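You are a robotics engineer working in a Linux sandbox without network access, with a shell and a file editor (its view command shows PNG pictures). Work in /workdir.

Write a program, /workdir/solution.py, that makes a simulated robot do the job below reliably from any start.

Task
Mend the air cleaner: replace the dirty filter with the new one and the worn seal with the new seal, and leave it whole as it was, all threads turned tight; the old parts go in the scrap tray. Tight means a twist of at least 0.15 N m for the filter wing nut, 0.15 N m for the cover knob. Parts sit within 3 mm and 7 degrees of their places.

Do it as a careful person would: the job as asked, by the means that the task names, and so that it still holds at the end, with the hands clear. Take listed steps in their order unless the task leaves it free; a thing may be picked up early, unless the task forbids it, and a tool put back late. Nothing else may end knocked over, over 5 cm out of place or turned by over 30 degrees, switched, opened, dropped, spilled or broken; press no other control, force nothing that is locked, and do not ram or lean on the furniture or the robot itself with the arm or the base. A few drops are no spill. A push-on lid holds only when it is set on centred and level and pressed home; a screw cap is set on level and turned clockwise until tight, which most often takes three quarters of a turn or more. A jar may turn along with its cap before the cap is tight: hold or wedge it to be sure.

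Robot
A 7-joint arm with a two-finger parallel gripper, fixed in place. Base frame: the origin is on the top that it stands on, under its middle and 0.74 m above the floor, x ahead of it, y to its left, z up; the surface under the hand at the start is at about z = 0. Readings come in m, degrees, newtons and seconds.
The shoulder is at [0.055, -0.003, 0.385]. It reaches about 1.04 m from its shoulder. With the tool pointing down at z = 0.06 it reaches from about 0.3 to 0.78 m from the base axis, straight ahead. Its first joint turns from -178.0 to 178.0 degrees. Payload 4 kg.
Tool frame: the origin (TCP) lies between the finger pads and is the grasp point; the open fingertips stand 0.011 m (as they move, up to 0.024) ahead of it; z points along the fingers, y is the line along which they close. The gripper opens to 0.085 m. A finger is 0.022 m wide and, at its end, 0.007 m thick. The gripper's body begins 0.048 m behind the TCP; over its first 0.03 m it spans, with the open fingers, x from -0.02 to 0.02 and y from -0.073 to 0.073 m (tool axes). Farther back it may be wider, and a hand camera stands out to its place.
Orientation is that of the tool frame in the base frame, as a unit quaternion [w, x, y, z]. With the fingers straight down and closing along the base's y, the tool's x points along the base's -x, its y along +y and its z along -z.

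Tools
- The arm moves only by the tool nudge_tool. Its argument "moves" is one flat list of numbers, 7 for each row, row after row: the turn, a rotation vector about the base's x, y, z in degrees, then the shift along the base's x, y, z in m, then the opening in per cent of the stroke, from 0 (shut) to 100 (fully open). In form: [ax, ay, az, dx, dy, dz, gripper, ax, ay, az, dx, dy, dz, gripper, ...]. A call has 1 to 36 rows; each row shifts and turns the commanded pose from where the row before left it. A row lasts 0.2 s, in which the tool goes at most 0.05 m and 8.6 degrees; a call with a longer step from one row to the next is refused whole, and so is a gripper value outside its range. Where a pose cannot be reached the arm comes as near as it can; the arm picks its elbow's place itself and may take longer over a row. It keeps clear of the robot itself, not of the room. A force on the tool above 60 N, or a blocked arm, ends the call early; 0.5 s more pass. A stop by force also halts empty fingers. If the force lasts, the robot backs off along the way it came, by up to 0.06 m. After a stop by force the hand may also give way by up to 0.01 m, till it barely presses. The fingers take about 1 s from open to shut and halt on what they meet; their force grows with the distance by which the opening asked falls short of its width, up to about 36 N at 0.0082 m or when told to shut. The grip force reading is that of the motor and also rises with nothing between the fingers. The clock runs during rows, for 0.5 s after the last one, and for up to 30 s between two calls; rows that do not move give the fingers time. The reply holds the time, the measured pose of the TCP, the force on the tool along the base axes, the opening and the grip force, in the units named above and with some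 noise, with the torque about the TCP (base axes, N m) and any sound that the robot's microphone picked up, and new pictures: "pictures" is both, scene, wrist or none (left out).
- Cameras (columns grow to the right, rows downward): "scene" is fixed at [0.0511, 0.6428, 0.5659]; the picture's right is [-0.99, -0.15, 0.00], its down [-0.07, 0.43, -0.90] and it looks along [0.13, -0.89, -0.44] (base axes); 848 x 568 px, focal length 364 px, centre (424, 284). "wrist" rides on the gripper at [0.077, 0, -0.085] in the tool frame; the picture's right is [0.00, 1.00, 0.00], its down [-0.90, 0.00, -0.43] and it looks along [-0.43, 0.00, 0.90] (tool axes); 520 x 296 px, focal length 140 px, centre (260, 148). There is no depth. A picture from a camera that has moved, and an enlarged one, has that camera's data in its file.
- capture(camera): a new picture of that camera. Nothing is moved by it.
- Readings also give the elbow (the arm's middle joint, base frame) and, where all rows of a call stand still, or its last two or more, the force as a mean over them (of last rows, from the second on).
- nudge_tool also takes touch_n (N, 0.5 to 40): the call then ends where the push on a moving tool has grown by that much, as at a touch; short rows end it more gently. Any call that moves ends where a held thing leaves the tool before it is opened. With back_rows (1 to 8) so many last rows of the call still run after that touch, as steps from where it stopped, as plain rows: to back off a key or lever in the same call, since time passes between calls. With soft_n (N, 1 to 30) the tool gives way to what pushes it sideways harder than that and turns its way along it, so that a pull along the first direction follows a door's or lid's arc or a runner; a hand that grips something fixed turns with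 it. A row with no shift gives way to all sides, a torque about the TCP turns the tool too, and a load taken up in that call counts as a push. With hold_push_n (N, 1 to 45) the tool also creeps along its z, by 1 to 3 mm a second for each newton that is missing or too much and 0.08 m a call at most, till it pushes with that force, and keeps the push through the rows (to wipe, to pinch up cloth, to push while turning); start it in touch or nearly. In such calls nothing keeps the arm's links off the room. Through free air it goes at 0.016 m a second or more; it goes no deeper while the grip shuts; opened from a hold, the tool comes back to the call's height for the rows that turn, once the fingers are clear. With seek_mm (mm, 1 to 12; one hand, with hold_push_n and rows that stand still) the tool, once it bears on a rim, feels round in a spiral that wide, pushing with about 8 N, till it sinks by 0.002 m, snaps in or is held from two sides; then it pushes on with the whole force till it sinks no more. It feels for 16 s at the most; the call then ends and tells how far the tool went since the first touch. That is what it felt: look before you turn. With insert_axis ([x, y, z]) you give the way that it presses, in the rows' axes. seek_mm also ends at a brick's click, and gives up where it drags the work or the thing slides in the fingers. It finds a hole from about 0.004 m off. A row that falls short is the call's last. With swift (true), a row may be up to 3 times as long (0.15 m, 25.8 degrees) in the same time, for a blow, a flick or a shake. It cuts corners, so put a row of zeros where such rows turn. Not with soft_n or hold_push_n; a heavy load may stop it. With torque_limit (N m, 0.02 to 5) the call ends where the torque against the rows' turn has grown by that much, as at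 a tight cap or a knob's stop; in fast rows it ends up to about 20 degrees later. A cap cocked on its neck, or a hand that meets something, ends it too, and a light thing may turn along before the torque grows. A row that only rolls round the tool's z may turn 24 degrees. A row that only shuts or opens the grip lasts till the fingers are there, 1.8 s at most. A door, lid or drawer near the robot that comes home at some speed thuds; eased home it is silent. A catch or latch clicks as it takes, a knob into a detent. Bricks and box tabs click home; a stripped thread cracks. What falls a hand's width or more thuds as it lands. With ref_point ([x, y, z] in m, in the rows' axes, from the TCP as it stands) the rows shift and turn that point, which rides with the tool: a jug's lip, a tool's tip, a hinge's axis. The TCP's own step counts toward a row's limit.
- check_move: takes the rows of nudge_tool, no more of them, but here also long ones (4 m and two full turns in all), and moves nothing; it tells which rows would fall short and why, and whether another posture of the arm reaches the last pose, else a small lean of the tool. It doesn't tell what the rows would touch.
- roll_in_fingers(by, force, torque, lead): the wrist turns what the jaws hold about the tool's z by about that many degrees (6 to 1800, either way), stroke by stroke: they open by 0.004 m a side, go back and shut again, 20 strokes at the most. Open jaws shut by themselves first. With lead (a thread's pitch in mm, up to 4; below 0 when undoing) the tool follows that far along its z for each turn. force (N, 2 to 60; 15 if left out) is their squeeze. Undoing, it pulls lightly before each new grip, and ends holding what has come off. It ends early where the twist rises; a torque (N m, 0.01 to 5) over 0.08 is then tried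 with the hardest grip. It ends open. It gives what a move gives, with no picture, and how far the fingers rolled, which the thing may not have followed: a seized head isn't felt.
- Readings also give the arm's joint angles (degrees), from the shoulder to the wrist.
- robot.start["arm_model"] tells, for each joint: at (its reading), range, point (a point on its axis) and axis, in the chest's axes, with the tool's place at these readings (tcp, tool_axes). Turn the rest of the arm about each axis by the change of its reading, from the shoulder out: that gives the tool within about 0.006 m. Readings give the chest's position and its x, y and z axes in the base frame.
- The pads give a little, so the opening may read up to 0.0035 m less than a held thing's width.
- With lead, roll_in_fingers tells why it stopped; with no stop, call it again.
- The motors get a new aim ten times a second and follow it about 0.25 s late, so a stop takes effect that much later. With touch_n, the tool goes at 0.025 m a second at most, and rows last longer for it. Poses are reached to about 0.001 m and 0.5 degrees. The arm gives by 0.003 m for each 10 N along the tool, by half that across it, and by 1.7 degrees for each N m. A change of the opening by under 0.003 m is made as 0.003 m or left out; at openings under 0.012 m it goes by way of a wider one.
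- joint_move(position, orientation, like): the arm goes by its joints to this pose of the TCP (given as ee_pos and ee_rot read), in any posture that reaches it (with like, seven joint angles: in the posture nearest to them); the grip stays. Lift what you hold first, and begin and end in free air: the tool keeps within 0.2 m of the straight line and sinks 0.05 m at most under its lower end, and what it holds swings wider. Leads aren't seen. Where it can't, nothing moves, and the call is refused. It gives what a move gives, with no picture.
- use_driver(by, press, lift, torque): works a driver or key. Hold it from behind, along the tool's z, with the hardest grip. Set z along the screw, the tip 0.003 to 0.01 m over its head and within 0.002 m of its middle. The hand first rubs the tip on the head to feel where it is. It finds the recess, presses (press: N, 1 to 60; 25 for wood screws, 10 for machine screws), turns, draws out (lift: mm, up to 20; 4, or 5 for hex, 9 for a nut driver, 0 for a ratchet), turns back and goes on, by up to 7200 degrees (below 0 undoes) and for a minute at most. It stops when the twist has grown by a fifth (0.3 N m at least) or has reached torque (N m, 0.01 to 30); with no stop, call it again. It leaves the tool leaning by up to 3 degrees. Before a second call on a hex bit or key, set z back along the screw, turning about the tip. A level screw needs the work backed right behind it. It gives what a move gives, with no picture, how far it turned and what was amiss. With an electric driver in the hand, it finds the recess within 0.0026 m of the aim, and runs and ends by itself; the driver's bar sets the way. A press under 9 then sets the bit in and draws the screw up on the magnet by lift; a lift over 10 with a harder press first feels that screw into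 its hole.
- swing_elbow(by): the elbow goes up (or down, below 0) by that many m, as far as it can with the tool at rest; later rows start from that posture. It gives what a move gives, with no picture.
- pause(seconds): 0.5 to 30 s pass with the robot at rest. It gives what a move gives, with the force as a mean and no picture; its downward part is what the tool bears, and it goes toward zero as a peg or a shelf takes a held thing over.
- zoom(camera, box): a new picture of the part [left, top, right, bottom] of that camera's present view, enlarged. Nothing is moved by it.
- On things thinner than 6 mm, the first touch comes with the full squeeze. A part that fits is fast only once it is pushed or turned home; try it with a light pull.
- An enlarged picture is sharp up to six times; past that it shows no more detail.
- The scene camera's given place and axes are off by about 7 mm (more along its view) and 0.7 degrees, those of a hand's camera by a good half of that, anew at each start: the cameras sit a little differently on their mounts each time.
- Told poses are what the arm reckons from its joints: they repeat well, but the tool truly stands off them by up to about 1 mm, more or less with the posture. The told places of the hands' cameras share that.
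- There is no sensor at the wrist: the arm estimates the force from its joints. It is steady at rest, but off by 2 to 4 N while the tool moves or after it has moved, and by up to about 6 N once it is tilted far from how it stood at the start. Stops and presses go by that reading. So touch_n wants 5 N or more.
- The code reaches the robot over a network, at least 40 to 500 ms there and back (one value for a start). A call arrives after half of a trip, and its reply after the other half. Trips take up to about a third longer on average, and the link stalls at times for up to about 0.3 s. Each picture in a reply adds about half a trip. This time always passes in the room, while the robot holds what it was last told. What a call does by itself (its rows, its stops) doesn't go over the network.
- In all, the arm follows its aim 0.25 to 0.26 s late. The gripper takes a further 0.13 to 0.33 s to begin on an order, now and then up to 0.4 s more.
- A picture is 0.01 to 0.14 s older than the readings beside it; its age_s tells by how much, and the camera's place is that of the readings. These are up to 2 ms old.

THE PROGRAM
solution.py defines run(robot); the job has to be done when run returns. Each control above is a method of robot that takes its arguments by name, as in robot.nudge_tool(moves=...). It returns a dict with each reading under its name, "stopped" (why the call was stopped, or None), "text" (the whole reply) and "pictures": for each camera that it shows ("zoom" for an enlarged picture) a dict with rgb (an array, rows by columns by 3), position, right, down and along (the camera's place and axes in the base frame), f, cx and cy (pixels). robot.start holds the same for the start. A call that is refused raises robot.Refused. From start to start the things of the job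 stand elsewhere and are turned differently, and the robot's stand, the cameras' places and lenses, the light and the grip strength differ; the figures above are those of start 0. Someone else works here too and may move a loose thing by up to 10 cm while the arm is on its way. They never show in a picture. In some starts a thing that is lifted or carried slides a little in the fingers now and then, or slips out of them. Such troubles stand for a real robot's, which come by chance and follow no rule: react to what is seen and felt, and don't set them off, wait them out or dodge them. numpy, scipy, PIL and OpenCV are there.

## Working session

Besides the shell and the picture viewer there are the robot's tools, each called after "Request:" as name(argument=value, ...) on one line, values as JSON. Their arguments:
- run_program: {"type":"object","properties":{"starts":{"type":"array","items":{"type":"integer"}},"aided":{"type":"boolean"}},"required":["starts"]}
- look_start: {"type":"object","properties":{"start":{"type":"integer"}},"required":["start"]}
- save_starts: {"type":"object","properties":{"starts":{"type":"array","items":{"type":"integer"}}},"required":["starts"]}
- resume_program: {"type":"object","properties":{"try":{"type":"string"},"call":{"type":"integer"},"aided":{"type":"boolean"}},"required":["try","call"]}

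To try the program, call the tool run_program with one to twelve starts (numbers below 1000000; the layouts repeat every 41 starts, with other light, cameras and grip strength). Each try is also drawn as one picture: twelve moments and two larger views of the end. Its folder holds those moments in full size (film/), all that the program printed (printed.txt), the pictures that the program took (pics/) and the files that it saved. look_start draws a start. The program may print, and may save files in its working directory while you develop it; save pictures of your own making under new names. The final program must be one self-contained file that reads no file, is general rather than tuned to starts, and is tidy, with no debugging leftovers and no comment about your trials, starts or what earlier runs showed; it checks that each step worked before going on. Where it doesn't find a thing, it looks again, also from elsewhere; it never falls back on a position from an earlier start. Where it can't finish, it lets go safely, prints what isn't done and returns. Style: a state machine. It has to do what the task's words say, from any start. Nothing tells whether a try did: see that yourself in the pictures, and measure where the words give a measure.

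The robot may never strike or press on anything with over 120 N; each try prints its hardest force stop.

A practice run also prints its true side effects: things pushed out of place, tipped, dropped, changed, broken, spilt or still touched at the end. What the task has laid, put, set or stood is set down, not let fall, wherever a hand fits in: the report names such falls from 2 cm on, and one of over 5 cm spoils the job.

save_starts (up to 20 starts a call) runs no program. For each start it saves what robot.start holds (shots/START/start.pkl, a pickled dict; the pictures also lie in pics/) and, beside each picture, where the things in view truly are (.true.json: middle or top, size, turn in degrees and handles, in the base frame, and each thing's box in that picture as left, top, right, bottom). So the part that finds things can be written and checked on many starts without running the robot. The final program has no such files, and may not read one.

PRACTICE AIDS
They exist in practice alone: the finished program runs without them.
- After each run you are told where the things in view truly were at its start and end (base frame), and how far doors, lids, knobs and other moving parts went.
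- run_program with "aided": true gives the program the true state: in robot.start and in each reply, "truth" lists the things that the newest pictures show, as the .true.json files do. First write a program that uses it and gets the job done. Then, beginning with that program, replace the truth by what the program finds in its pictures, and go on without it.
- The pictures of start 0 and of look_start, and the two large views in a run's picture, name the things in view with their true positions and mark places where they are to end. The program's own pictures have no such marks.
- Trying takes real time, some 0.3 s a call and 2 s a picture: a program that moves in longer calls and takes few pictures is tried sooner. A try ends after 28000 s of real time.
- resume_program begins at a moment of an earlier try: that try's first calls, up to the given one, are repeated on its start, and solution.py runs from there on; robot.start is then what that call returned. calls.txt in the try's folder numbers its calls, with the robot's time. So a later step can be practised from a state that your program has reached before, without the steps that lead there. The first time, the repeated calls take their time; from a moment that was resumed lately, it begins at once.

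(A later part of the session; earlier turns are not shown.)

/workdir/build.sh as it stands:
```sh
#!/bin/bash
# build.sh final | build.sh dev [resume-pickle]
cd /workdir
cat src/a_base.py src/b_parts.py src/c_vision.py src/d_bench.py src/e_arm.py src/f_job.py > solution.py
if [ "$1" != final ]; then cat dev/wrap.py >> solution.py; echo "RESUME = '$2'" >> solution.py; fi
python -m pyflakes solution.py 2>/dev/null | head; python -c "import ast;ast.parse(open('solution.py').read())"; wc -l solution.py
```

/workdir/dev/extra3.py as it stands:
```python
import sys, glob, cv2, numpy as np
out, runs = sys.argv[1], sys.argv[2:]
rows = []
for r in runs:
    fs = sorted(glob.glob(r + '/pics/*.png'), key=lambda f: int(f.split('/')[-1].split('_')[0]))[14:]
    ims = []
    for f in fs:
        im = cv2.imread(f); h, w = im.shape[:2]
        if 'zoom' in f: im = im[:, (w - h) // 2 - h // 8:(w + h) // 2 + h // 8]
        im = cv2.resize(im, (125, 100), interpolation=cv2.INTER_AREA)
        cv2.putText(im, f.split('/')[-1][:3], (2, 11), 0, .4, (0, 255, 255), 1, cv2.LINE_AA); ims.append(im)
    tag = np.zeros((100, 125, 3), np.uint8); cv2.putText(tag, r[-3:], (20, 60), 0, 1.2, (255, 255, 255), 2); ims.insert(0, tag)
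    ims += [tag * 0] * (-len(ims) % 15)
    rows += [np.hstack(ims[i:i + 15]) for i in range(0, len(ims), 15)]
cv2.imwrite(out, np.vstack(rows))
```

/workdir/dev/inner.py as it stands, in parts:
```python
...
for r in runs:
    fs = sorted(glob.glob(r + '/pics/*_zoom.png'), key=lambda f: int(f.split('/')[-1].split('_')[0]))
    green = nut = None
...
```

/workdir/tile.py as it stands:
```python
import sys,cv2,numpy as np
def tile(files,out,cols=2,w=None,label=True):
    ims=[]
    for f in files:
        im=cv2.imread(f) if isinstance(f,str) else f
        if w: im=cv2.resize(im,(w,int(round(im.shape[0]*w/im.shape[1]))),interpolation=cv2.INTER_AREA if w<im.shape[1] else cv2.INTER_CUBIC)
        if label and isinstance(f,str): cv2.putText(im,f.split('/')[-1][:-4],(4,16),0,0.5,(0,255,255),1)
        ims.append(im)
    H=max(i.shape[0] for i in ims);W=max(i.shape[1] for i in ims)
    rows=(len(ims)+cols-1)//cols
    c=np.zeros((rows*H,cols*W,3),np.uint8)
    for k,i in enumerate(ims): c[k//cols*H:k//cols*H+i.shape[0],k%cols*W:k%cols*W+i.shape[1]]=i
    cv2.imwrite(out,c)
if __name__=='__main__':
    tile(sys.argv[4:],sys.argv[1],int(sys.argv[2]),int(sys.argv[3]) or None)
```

View /workdir/view/a.jpg

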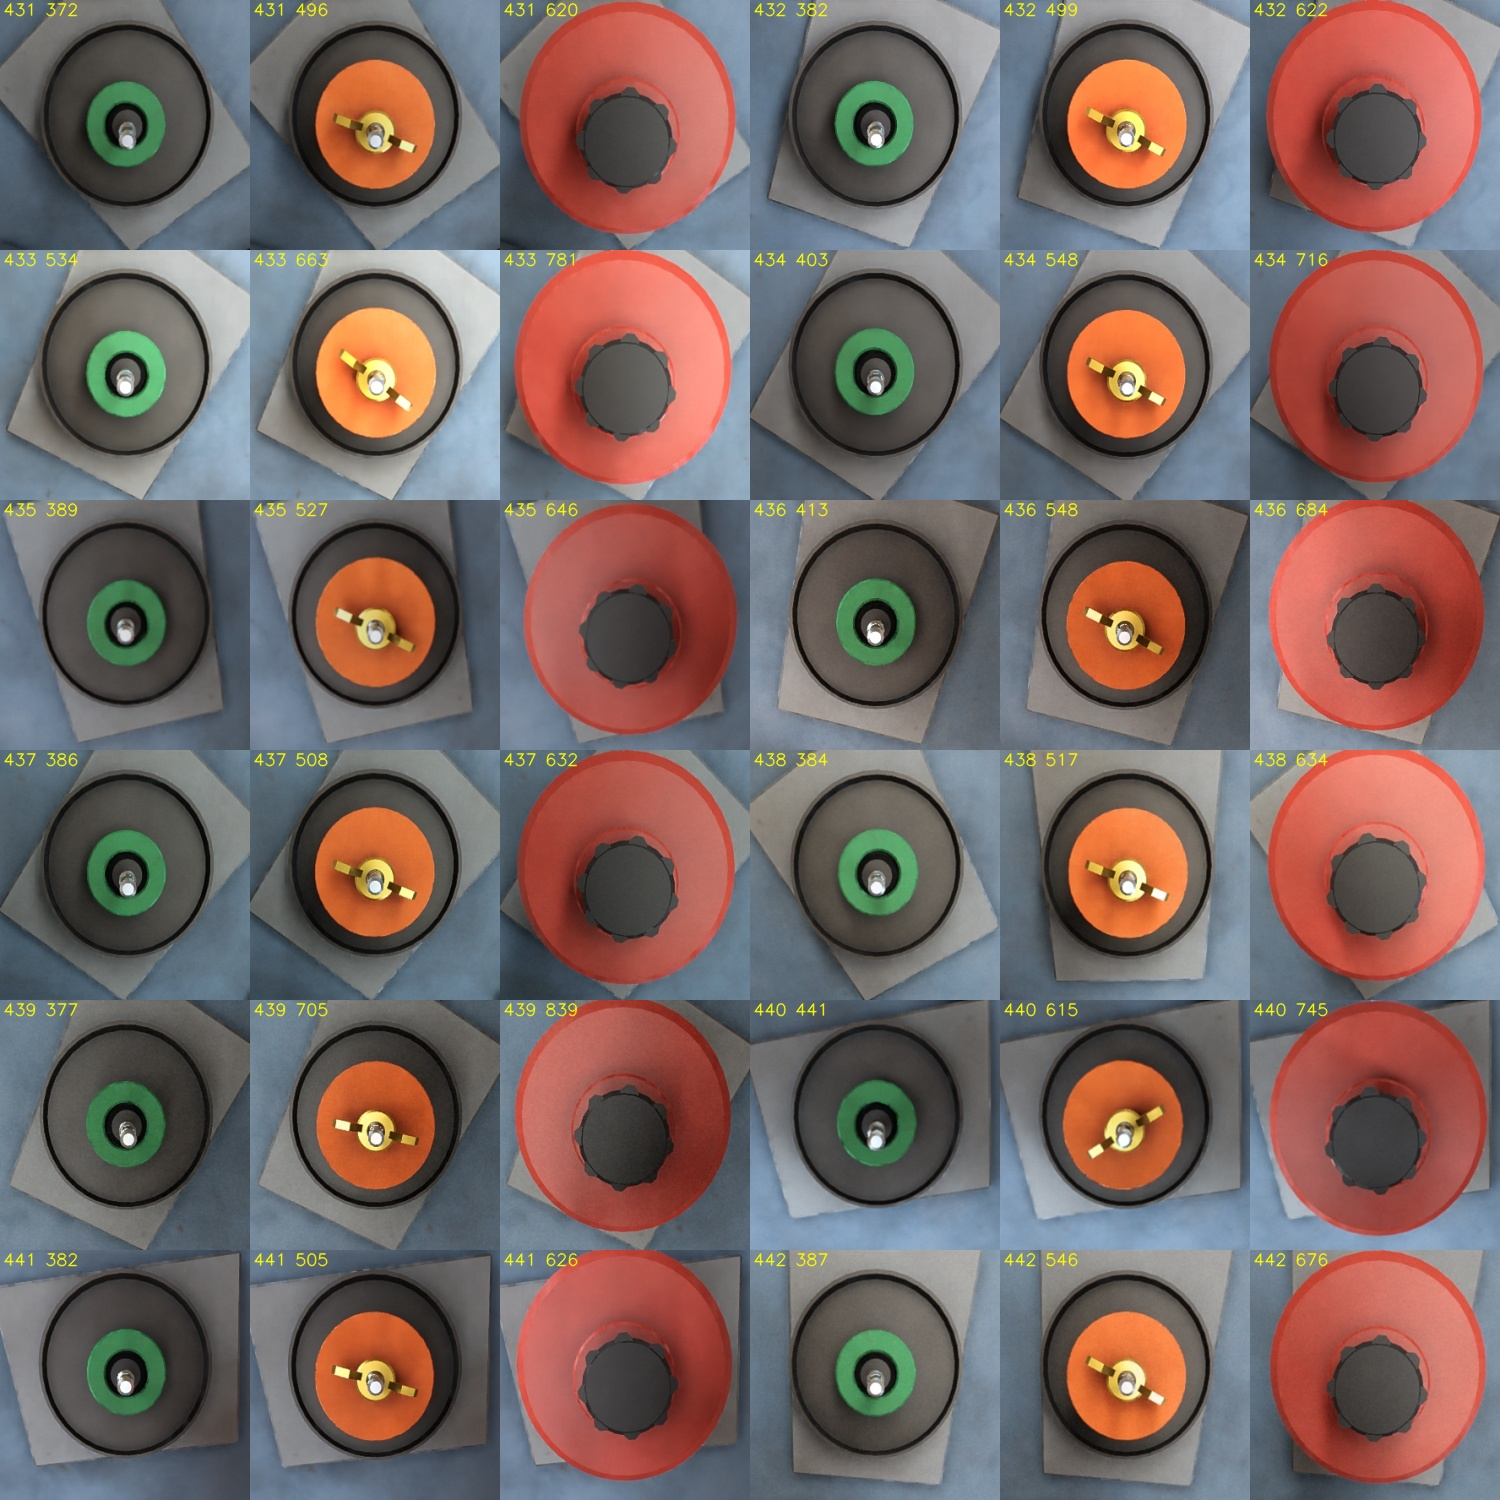

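```bash
cd /workdir && python dev/extra3.py view/b.jpg runs/088_start433 runs/088_start439 runs/088_start440 && python dev/extra3.py view/c.jpg runs/088_start434 runs/088_start436 runs/088_start441 && cat > dev/probe_twist.py <<'EOF'
import numpy as np
def run(robot):
    s = robot.start
    print("at resume: Tz", s["torque"][2], "width", s["width"], "grip", s["finger_force"])
    def yaws():
        T = {t["name"]: t for t in robot.capture(camera="wrist")["truth"]}
        return [(n[-5:], T[n]["yaw"], T[n]["centre"][2]) for n in ("air cleaner base", "cover knob", "filter wing nut") if n in T]
    print("held mean", robot.pause(seconds=3)["torque"][2], yaws())
    g = max(0, (s["width"] - 0.01) / 0.085 * 100)
    for k in range(8):
        r = robot.nudge_tool(moves=[0, 0, -3, 0, 0, 0, g])
        print(3 * (k + 1), r["torque"][2], yaws())
    r = robot.nudge_tool(moves=[0, 0, 0, 0, 0, 0, 60])
    print("open", [robot.nudge_tool(moves=[0, 0, d, 0, 0, 0, 60])["torque"][2] for d in (-3, -3, -3, -3, -3, -3)])
EOF
cp dev/probe_twist.py solution.py
```

```text
(no output)
```

Request:
resume_program(try="runs/088_start437", call=567, aided=true)

```text
start 437: the program ran to its end; ended at 1202 s after 25 calls; force stops 0; side effects: none; picture: runs/089_start437/film.png
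truly, at the start (base frame, m): air cleaner base middle [0.529, -0.28, 0.069], turned -68.0 degrees; new seal middle [0.632, -0.565, 0.005], turned 131.0 degrees; new filter middle [0.633, -0.453, 0.024], turned 38.0 degrees; air cleaner cover middle [0.529, -0.28, 0.079], turned -68.0 degrees; cover knob middle [0.529, -0.28, 0.139], turned -68.0 degrees; scrap tray top [0.396, -0.085, 0.004], turned -45.0 degrees; air cleaner leaflet middle [0.673, -0.089, 0.133], turned -47.0 degrees; scrap tray middle [0.396, -0.085, 0.015], turned -45.0 degrees
truly, at the end (base frame, m): air cleaner base middle [0.529, -0.279, 0.069], turned -69.0 degrees; air cleaner cover middle [0.53, -0.279, 0.079], turned -53.0 degrees; cover knob middle [0.529, -0.279, 0.139], turned -147.0 degrees; dirty filter middle [0.415, -0.13, 0.028], turned -73.0 degrees; worn seal middle [0.379, -0.066, 0.009], turned -125.0 degrees; scrap tray top [0.396, -0.085, 0.004], turned -45.0 degrees; air cleaner leaflet middle [0.673, -0.089, 0.133], turned -47.0 degrees; scrap tray middle [0.396, -0.085, 0.015], turned -45.0 degrees
at resume: Tz 0.5 width 0.0288 grip 33.5
held mean -0.06 [(' base', -69.0, 0.069), (' knob', -132.0, 0.139)]
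3 0.36 [(' base', -69.0, 0.069), (' knob', -134.0, 0.139)]
6 0.49 [(' base', -69.0, 0.069), (' knob', -136.0, 0.139)]
9 0.6 [(' base', -69.0, 0.069), (' knob', -139.0, 0.139)]
12 0.74 [(' base', -69.0, 0.069), (' knob', -141.0, 0.139)]
15 0.74 [(' base', -69.0, 0.069), (' knob', -143.0, 0.139)]
18 0.7 [(' base', -69.0, 0.069), (' knob', -145.0, 0.139)]
21 0.62 [(' base', -69.0, 0.069), (' knob', -146.0, 0.139)]
24 0.56 [(' base', -69.0, 0.069), (' knob', -146.0, 0.139)]
open [-0.03, -0.04, 0.07, 0.02, 0.02, -0.08]
```

```bash
cd /workdir && ./build.sh final && md5sum solution.py dev/final_v11.py
```

```text
2081 solution.py
3354f97a02eadfbd02a6d36db77538be  solution.py
3354f97a02eadfbd02a6d36db77538be  dev/final_v11.py
```

View /workdir/view/b.jpg

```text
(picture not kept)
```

```bash
cd /workdir && md5sum solution.py && sed -n '/    def measure_loose/,/^$/p' src/f_job.py && grep -n "^def \|^class \|^[A-Z_]* = " src/c_vision.py && sed -n '/^def measure_standing/,/^def measure_held/p' src/c_vision.py | head -70; sed -n '/^def filter_element/,/^NEW_SEAL/p' src/b_parts.py; sed -n 15,48p src/b_parts.py
```

```text
3354f97a02eadfbd02a6d36db77538be  solution.py
    def measure_loose(self, part, place):
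        """Measure a part that stands near this place, from where the hand is."""
        view = self.arm.close_up(place + UP * part.height / 2, part.radius + 0.03)
        return measure_standing(view.without(self.bench.parts((part,))), part, place, 0.025)

7:def sample(image, pixels):
13:def ramp(value, low, high):
17:def band(value, limits, soft=0.06):
21:def told_camera(picture):
26:class View:
96:class Grid:
119:def mean_over(kernel, values, valid):
127:def contrast(view, likeness, part, grid, support):
139:def agreed(scores):
148:def outline(view, part, pose, spacing=5):
198:def trace(view, part, pose, reach):
221:def misfit(view, pose, traced):
228:def fit_outline(view, part, place, spreads, reach):
248:def best_overlay(view, part, poses, shifts):
265:def turns_of(part, pose):
271:def looks_right(view, part, pose):
284:def measure_standing(view, part, near, within):
302:def measure_fallen(view, part, places, within, solids=()):
345:def measure_held(view, part, expected, fresh):
381:def calibrate_seat(views, seat, spot):
406:def white_balance(views, stud):
414:def tray_match(views, grid, last=None):
def measure_standing(view, part, near, within):
    """Pose of a part that stands upright at the height of `near`, and how sure that is (0 to 1)."""
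    step = max(0.001, within / 20)
    shifts = Grid((0, 0), within, step).points().reshape(-1, 3)

    def fit(model):
        guess, shift = best_overlay(view, model, turns_of(part, Pose(near)), shifts)

        def place(x):
            return Pose(near + shift + (x[0], x[1], 0), guess.R @ rot_z(x[2]))

        numbers, sure = fit_outline(view, model, place, (0.005, 0.005, 8), 0.002 + step)
        return place(numbers), sure * looks_right(view, part, place(numbers))

    models = [part] + [dataclasses.replace(part, tint=tint) for tint in part.other_tints]
    return max(map(fit, models), key=lambda found: found[1])


def measure_fallen(view, part, places, within, solids=()):
    """Pose of a part that lies anyhow near one of these places and in no solid, and how sure that is (0 to 1)."""
    shape, step = whole(part), within / 20
    shifts = Grid((0, 0), within, step).points().reshape(-1, 3)
    middle = Pose(UP * part.height / 2)

    def fit(model, guess, freedom):
        def place(x):
            turn = rot_z(x[5]) @ guess.R @ Rotation.from_rotvec([*x[3:5], x[6]], degrees=True).as_matrix()
            return Pose((guess @ middle).p + (x[0], x[1], max(x[2], -0.001)), turn) @ middle.inverse()

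        spreads = (0.005, 0.005, 0.008 * freedom, 15 * freedom, 15 * freedom, 15, 10)
        numbers, sure = fit_outline(view, model, place, spreads, 0.002 + step)
        return place(numbers), sure * looks_right(view, part, place(numbers)), model

    def loosen(pose, _, model):
        free, sure, _ = fit(model, pose, 1)
        change = pose.inverse() @ free
        return pose if change.tilt < 7 and np.linalg.norm((change @ middle).p - middle.p) < 0.007 else free, sure

    def possible(pose):
        points = pose.apply(np.vstack(shape.pieces))
        foot = points[points[:, 2] < points[:, 2].min() + 0.0005].mean(0)
        return foot[2] < max(place[2] for place in places) + 0.012 and all(
            solid.distance((pose @ middle).p) > -0.003 and solid.distance(foot) > -0.007 for solid in solids)

    def best(results):
        return max(((pose, sure * possible(pose)) for pose, sure, *_ in results), key=lambda result: result[1])

    found = []
    for place in places:
        found.append((*measure_standing(view, part, place, within), part))
        for tilt in part.tilts:
            poses = [resting(part, place, heading, tilt) for heading in range(0, 360, 10)]
            guess, shift = best_overlay(view, shape, poses, shifts)
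            found.append(fit(shape, guess.moved(shift), 0.001))
    lying = best(found)
    if lying[1] > 0.75:
        return lying
    propped = best(loosen(*result) for result in found)
    return propped if propped[1] > lying[1] + 0.2 else lying


def measure_held(view, part, expected, fresh):
def filter_element(name, hue, **more):
    return Part(name, 0.029, 0.048, (lathe((0.029, 0.045), (0.029, 0.048)),), ((0.0047, 0.048, -1),),
                (1, 0, -1.2), hue, (0.008, 0.027, 0.048), seat=0.040, grip_width=0.058,
                grip_level=0.034, leans=(0, 15, 25, 35, 45, -20), body=(lathe((0.029, 0), (0.029, 0.048)),), **more)


TAN = ((0.10, 0.55), (0.15, 0.70))
NEW_SEAL = seal("new seal", (-1.5, 1.5, -0.6), ((-2.5, -0.25), (0.08, 1.2)), squeeze=0.041,
    height: float
    pieces: tuple              # convex solids that make up its outline
    rings: tuple               # other sharp circles: (radius, z, +1 if the tint is higher inside)
    tint: tuple                # weights of red, green and blue that set it off from its background
    hue: tuple                 # ranges of ln(R/G) and of ln(G/B) on it
    patch: tuple               # (inner radius, outer radius, z) of the ring that shows this hue
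    body: tuple = ()           # the solids that it shows from the side, if `pieces` has just its top
    other_tints: tuple = ()    # weights like `tint` for backgrounds much darker or lighter than itself
    seat: float = 0.0          # height of its underside when fitted
    grip_width: float = 0.0
    grip_level: float = 0.0    # how far above its underside the fingertips end
    squeeze: float = 0.0       # the opening to ask for when holding it
    leans: tuple = (0,)        # leans of the hand that can work it on the stud, best first
    lead: float = 0.0          # pitch of its thread
    free_run: float = 0.0      # how far above its seat it rests before its thread or push fit takes
    period: float = 0.0        # the turn after which it looks the same, 0 if round
    tilts: tuple = (90,)       # tilts at which it can lie once it has fallen over
    snag: tuple = ()           # height of its lowest point, and its tilt, where it can catch askew on the stud
    mouth: tuple = ()          # radii of a ring within a bore that only its underside has, and of one round it
    evidence: float = SURE     # share of its outline that has to be seen before it counts as found
    shiny: bool = False        # its brightness varies too much to go by
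    dark: bool = False         # it is set off by being dark and grey, not by a tint


def knob_ribs():
    rib = np.vstack([box((0.013,), (-0.003, 0.003), (0.011, 0.0218)),
                     box((0.0163,), (-0.0013, 0.0013), (0.011, 0.0218))])
    return tuple(rib @ rot_z(angle).T for angle in np.arange(22.5, 360, 45))


def nut_wings():
    wing = np.array([(x, y, z) for y in (-0.0017, 0.0017) for x, z in
                     ((0.007, 0.002), (0.0095, 0.002), (0.0175, 0.006), (0.0205, 0.0125),
                      (0.018, 0.017), (0.0115, 0.017), (0.007, 0.009))])
```

```bash
cd /workdir && R=runs/088_start433/pics && python tile.py view/a.jpg 2 700 $R/049_zoom.png $R/092_zoom.png $R/176_zoom.png $R/222_zoom.png && cat $R/049_zoom.json && python - <<'EOF'
import cv2
for n in ('049','092','176','222'):
    im=cv2.imread(f'/workdir/runs/088_start433/pics/{n}_zoom.png'); h,w=im.shape[:2]
    print(n, im.shape, im[h//2-25:h//2-15, w//2-10:w//2+10].reshape(-1,3).mean(0)[::-1], im[10:30,10:30].reshape(-1,3).mean(0)[::-1])
EOF
```

```text
{"position": [0.0414, -0.5666, 0.5275], "right": [-0.9995, 0.0321, 0.0016], "down": [0.0321, 0.9984, 0.0476], "along": [-0.0, 0.0476, -0.9989], "f": 824.7, "cx": 212.7, "cy": 378.5, "age_s": 0.047}049 (296, 520, 3) [233.995 180.11  113.42 ] [173.6775 199.9725 220.1375]
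092 (296, 520, 3) [216.34  153.255  97.47 ] [159.915  184.5025 203.3125]
176 (296, 520, 3) [167.48  109.625  68.215] [157.2075 181.785  200.5525]
222 (296, 520, 3) [193.45 125.24  77.59] [152.6    176.4525 194.59  ]
```

View /workdir/view/a.jpg

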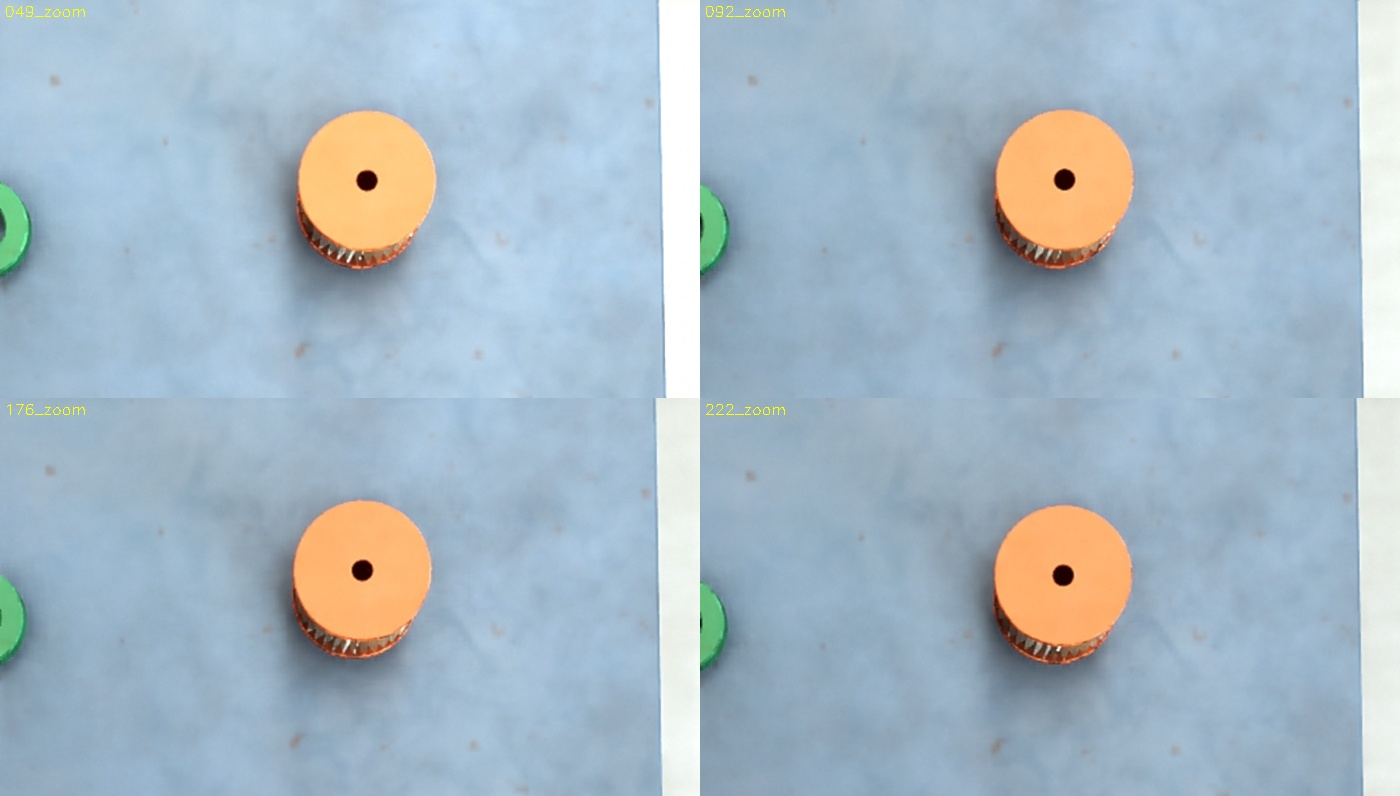

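```bash
cd /workdir && sed -n 7,94p src/c_vision.py && sed -n '/^def looks_right/,/^def measure_standing/p;/^def white_balance/,/^def tray_match/p' src/c_vision.py && grep -n "likeness\|\.hue\|\.tones\|ratios" src/*.py && python - <<'EOF'
import cv2, numpy as np
for n in ('049','092','176','222','541','546','569'):
    im=cv2.imread(f'/workdir/runs/088_start433/pics/{n}_zoom.png')[...,::-1].astype(float)
    m=(im[...,0]>im[...,2]*1.6)&(im[...,0]>200); m=cv2.erode(m.astype(np.uint8),np.ones((9,9)))>0
    c=np.median(im[m],0); print(n,c,np.log(c[0]/c[1]).round(3),np.log(c[1]/c[2]).round(3))
EOF
```

```text
def sample(image, pixels):
    """Interpolate an image at an array of (column, row) places; zero outside it."""
    pixels = (pixels - 0.5).astype(np.float32)
    return cv2.remap(image, pixels[..., 0], pixels[..., 1], cv2.INTER_LINEAR)


def ramp(value, low, high):
    return np.clip((value - low) / (high - low), 0, 1)


def band(value, limits, soft=0.06):
    return ramp(value, limits[0] - soft, limits[0] + soft) * ramp(value, limits[1] + soft, limits[1] - soft)


def told_camera(picture):
    axes = np.stack([picture["right"], picture["down"], picture["along"]], 1)
    return Pose(np.array(picture["position"]), Rotation.from_matrix(axes).as_matrix())


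class View:
    """A picture with its camera.  A wrist view also knows the hand and which pixels that hides."""

    def __init__(self, picture, hand=None, seat=None, width=None, gains=1):
        self.rgb = cv2.GaussianBlur(picture["rgb"].astype(np.float32), (0, 0), 0.7) * np.float32(gains)
        self.focal, self.centre = picture["f"], np.array([picture["cx"], picture["cy"]])
        self.camera, self.hand, self.width = told_camera(picture), hand, width
        self.clear = np.ones(self.rgb.shape[:2], np.float32)
        logs = np.log(self.rgb + 6)
        self.light = logs.mean(-1)
        self.red_green, self.green_blue = logs[..., 0] - logs[..., 1], logs[..., 1] - logs[..., 2]
        if hand is not None:
            self.reseat(seat)

    def reseat(self, seat):
        """Put the camera at this pose on the hand, and hide nothing but the hand."""
        self.camera = self.hand @ seat
        self.clear[:] = 1
        for ranges in finger_boxes(self.width):
            self.hide(self.hand.apply(box(*ranges)))

    def hide(self, points):
        corners = cv2.convexHull(np.clip(self.project(points), -3000, 3000).astype(np.int32))
        cv2.fillConvexPoly(self.clear, corners, 0)
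        cv2.polylines(self.clear, [corners], True, 0, 5)

    def without(self, solids):
        """This view with these things hidden."""
        view = copy.copy(self)
        view.clear = self.clear.copy()
        for solid in solids:
            if solid.top < self.camera.p[2] - 0.02:
                view.hide(solid.corners(0.002))
        return view

    def project(self, points):
        local = (points - self.camera.p) @ self.camera.R
        return self.centre + self.focal * local[..., :2] / np.maximum(local[..., 2:], 1e-3)

    def pixel_size(self, point):
        return max((point - self.camera.p) @ self.camera.R[:, 2], 0.02) / self.focal

    def tinted(self, part):
        if part.dark:
            return 0.3 * self.rgb.min(-1) - self.rgb.max(-1)
        tint = self.rgb @ np.float32(part.tint)
        return tint * 300 / (self.rgb.sum(-1) + 18) if part.shiny else tint

    def coloured_like(self, part):
        hue = band(self.red_green, part.hue[0]) * band(self.green_blue, part.hue[1])
        return np.maximum(hue, ramp(self.rgb[..., :2].min(-1), 205, 230) * part.shiny).astype(np.float32)

    def dark(self):
        return ramp(self.light - np.median(self.light), -0.3, -0.6)

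    def bench_top(self):
        """How much each pixel looks like the bare bench, the bluest broad surface within reach."""
        blue = cv2.GaussianBlur(-self.red_green - self.green_blue, (0, 0), 0.8)
        spots = self.project(np.array([[polar(angle, radius, 0) for angle in range(-110, 111, 2)]
                                       for radius in np.arange(0.2, 0.85, 0.02)]))
        seen = sample(self.clear, spots) > 0.99
        if seen.sum() < 50:
            return np.zeros_like(blue)
        blues, lights = sample(blue, spots)[seen], sample(self.light, spots)[seen]
        level = np.median(blues[blues > np.percentile(blues, 92) - 0.12])
        light = np.median(lights[blues > level - 0.1])
        return (band(blue - level, (-0.16, 0.3), 0.04) * ramp(self.light - light, 0.65, 0.5)
                * self.clear).astype(np.float32)

def looks_right(view, part, pose):
    """True if the part's colour shows at this pose, and the bore of its underside just if that faces up."""
    if part.mouth and not 25 < pose.tilt < 155:
        rings = np.array([circle(radius, part.height * (pose.tilt < 90)) for radius in part.mouth])
        bore, face = np.median(sample(view.light, view.project(pose.apply(rings))), 1)
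        if (bore < face - 0.3) != (pose.tilt > 90):
            return False
    inner, outer, z = part.patch
    pixels = view.project(pose.apply(circle((inner + outer) / 2, z)))[None]
    seen = sample(view.clear, pixels)
    return (sample(view.coloured_like(part), pixels) * seen).sum() > 0.3 * seen.sum() > 0


def measure_standing(view, part, near, within):
def white_balance(views, stud):
    """The gains of red, green and blue that undo a colour cast, told by the grey knob on top of the cleaner."""
    ring = stud + circle(KNOB.radius / 2, KNOB.seat + KNOB.height)[None]
    hues = [sample(np.dstack([view.red_green, view.green_blue]), view.project(ring))[0] for view in views]
    red, blue = np.clip(np.median(np.vstack(hues), 0) - GREY, -0.2, 0.2)
    return np.exp([-red, 0, blue])


def tray_match(views, grid, last=None):
src/c_vision.py:75:        hue = band(self.red_green, part.hue[0]) * band(self.green_blue, part.hue[1])
src/c_vision.py:127:def contrast(view, likeness, part, grid, support):
src/c_vision.py:133:    colour, valid = sample(likeness, pixels), sample(view.clear, pixels)
src/f_job.py:301:        Where it is expected, a rough likeness will do, as something may lie on it or sit askew.
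049 [255. 201. 128.] 0.238 0.451
092 [255. 187. 118.] 0.31 0.46
176 [255. 183. 115.] 0.332 0.465
222 [255. 177. 111.] 0.365 0.467
541 [255. 156.  80.] 0.491 0.668
546 [224. 105.  51.] 0.758 0.722
569 [255. 160.  88.] 0.466 0.598
```

```bash
cd /workdir && ls runs | wc -l && nproc && cat > dev/burnt.py <<'EOF'
import glob, cv2, numpy as np, collections
from multiprocessing import Pool
def one(run):
    out = []
    for f in sorted(glob.glob(run + '/pics/*_zoom.png')):
        im = cv2.imread(f)
        if im is None: continue
        im = im[..., ::-1].astype(np.float32); h, w = im.shape[:2]
        L = np.log(im + 6); rg, gb = L[..., 0] - L[..., 1], L[..., 1] - L[..., 2]
        mid = np.zeros((h, w), bool); mid[h // 5:4 * h // 5, w // 3:2 * w // 3] = True
        for name, m in (("warm", (rg > .08) & (gb > .12)), ("red", (rg > .3) & (gb < .3) & (gb > -.2)), ("green", (rg < -.15) & (gb > .03))):
            m = cv2.erode((m & mid).astype(np.uint8), np.ones((9, 9))) > 0
            if m.sum() > 600:
                c = np.median(im[m], 0); out.append((name, f, *c, np.median(rg[m]), np.median(gb[m])))
    return out
runs = [r for r in sorted(glob.glob('runs/0[6-8]*_start*'))]
with Pool(4) as p: rows = sum(p.map(one, runs), [])
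print(len(runs), 'runs', collections.Counter(r[0] for r in rows))
fmt = lambda r: "%s rgb %3.0f %3.0f %3.0f rg %.2f gb %.2f" % (r[1][5:].replace('/pics', ''), *r[2:])
warm = [r for r in rows if r[0] == 'warm']
print('clipped red, lowest R/G'); [print(' ', fmt(r)) for r in sorted((r for r in warm if r[2] > 250), key=lambda r: r[5])[:16]]
print('brightest tan'); [print(' ', fmt(r)) for r in sorted((r for r in warm if r[5] < .42 and r[6] < .42), key=lambda r: -r[2])[:8]]
print('cover, lowest R/G among bright'); [print(' ', fmt(r)) for r in sorted((r for r in rows if r[0] == 'red' and r[2] > 245), key=lambda r: r[5])[:6]]
print('seal brightest'); [print(' ', fmt(r)) for r in sorted((r for r in rows if r[0] == 'green'), key=lambda r: -r[3])[:6]]
EOF
time python dev/burnt.py; grep -n "coloured_like\|looks_right" src/*.py
```

```text
344
2
202 runs Counter({'warm': 4792, 'red': 2688, 'green': 842})
clipped red, lowest R/G
  064_start259/476_zoom.png rgb 253 209  83 rg 0.18 gb 0.88
  088_start433/049_zoom.png rgb 255 201 127 rg 0.23 gb 0.44
  088_start433/092_zoom.png rgb 255 187 118 rg 0.30 gb 0.44
  088_start433/176_zoom.png rgb 255 183 115 rg 0.32 gb 0.44
  088_start433/222_zoom.png rgb 255 176 110 rg 0.36 gb 0.45
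  077_start396/049_zoom.png rgb 255 172 111 rg 0.38 gb 0.42
  072_start328/049_zoom.png rgb 255 169 105 rg 0.40 gb 0.45
  063_start247/489_zoom.png rgb 255 165  89 rg 0.42 gb 0.59
  060_start311/567_zoom.png rgb 255 163  86 rg 0.43 gb 0.61
  065_start313/457_zoom.png rgb 255 163  92 rg 0.43 gb 0.55
  088_start440/051_zoom.png rgb 252 161 104 rg 0.43 gb 0.41
  088_start433/663_zoom.png rgb 255 162  83 rg 0.43 gb 0.61
  088_start440/417_zoom.png rgb 255 158  96 rg 0.43 gb 0.45
  085_start420/397_zoom.png rgb 255 162  98 rg 0.44 gb 0.48
  073_start2056/050_zoom.png rgb 255 161  96 rg 0.44 gb 0.49
  073_start2067/047_zoom.png rgb 255 160  96 rg 0.45 gb 0.49
brightest tan
  077_start396/049_zoom.png rgb 255 172 111 rg 0.38 gb 0.42
  077_start390/051_zoom.png rgb 249 164 106 rg 0.41 gb 0.42
  060_start311/270_zoom.png rgb 190 154 118 rg 0.21 gb 0.26
  063_start247/276_zoom.png rgb 186 144 108 rg 0.25 gb 0.28
  060_start311/183_zoom.png rgb 185 147 112 rg 0.22 gb 0.26
  088_start433/352_zoom.png rgb 184 141 107 rg 0.25 gb 0.25
  072_start323/057_zoom.png rgb 182 158 127 rg 0.13 gb 0.20
  079_start406/284_zoom.png rgb 182 143 112 rg 0.23 gb 0.24
cover, lowest R/G among bright
  060_start309/508_zoom.png rgb 253 144 133 rg 0.54 gb 0.08
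  063_start247/617_zoom.png rgb 253 126 109 rg 0.65 gb 0.14
  063_start247/155_zoom.png rgb 251 125 108 rg 0.65 gb 0.14
  088_start433/321_zoom.png rgb 254 127 110 rg 0.65 gb 0.14
  063_start247/620_zoom.png rgb 250 124 107 rg 0.66 gb 0.14
  088_start433/701_zoom.png rgb 251 124 106 rg 0.66 gb 0.14
seal brightest
  088_start433/171_zoom.png rgb 113 208 138 rg -0.58 gb 0.40
  088_start433/087_zoom.png rgb 109 199 132 rg -0.58 gb 0.40
  063_start247/380_zoom.png rgb 109 197 129 rg -0.57 gb 0.41
  063_start247/411_zoom.png rgb 103 191 125 rg -0.60 gb 0.42
  063_start247/442_zoom.png rgb 102 190 122 rg -0.60 gb 0.43
  088_start433/044_zoom.png rgb 103 190 125 rg -0.58 gb 0.40
src/c_vision.py:74:    def coloured_like(self, part):
src/c_vision.py:271:def looks_right(view, part, pose):
src/c_vision.py:281:    return (sample(view.coloured_like(part), pixels) * seen).sum() > 0.3 * seen.sum() > 0
src/c_vision.py:296:        return place(numbers), sure * looks_right(view, part, place(numbers))
src/c_vision.py:315:        return place(numbers), sure * looks_right(view, part, place(numbers)), model
src/c_vision.py:368:        return in_hand(numbers), sure * looks_right(view, part, hand @ in_hand(numbers))
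src/d_bench.py:173:        score = agreed([contrast(view.without(others), view.coloured_like(part) * (view.dark() if part.dark else 1),
src/f_job.py:231:        if not looks_right(view, COVER, cover):
real	0m39.499s
user	1m3.466s
sys	0m7.036s
```

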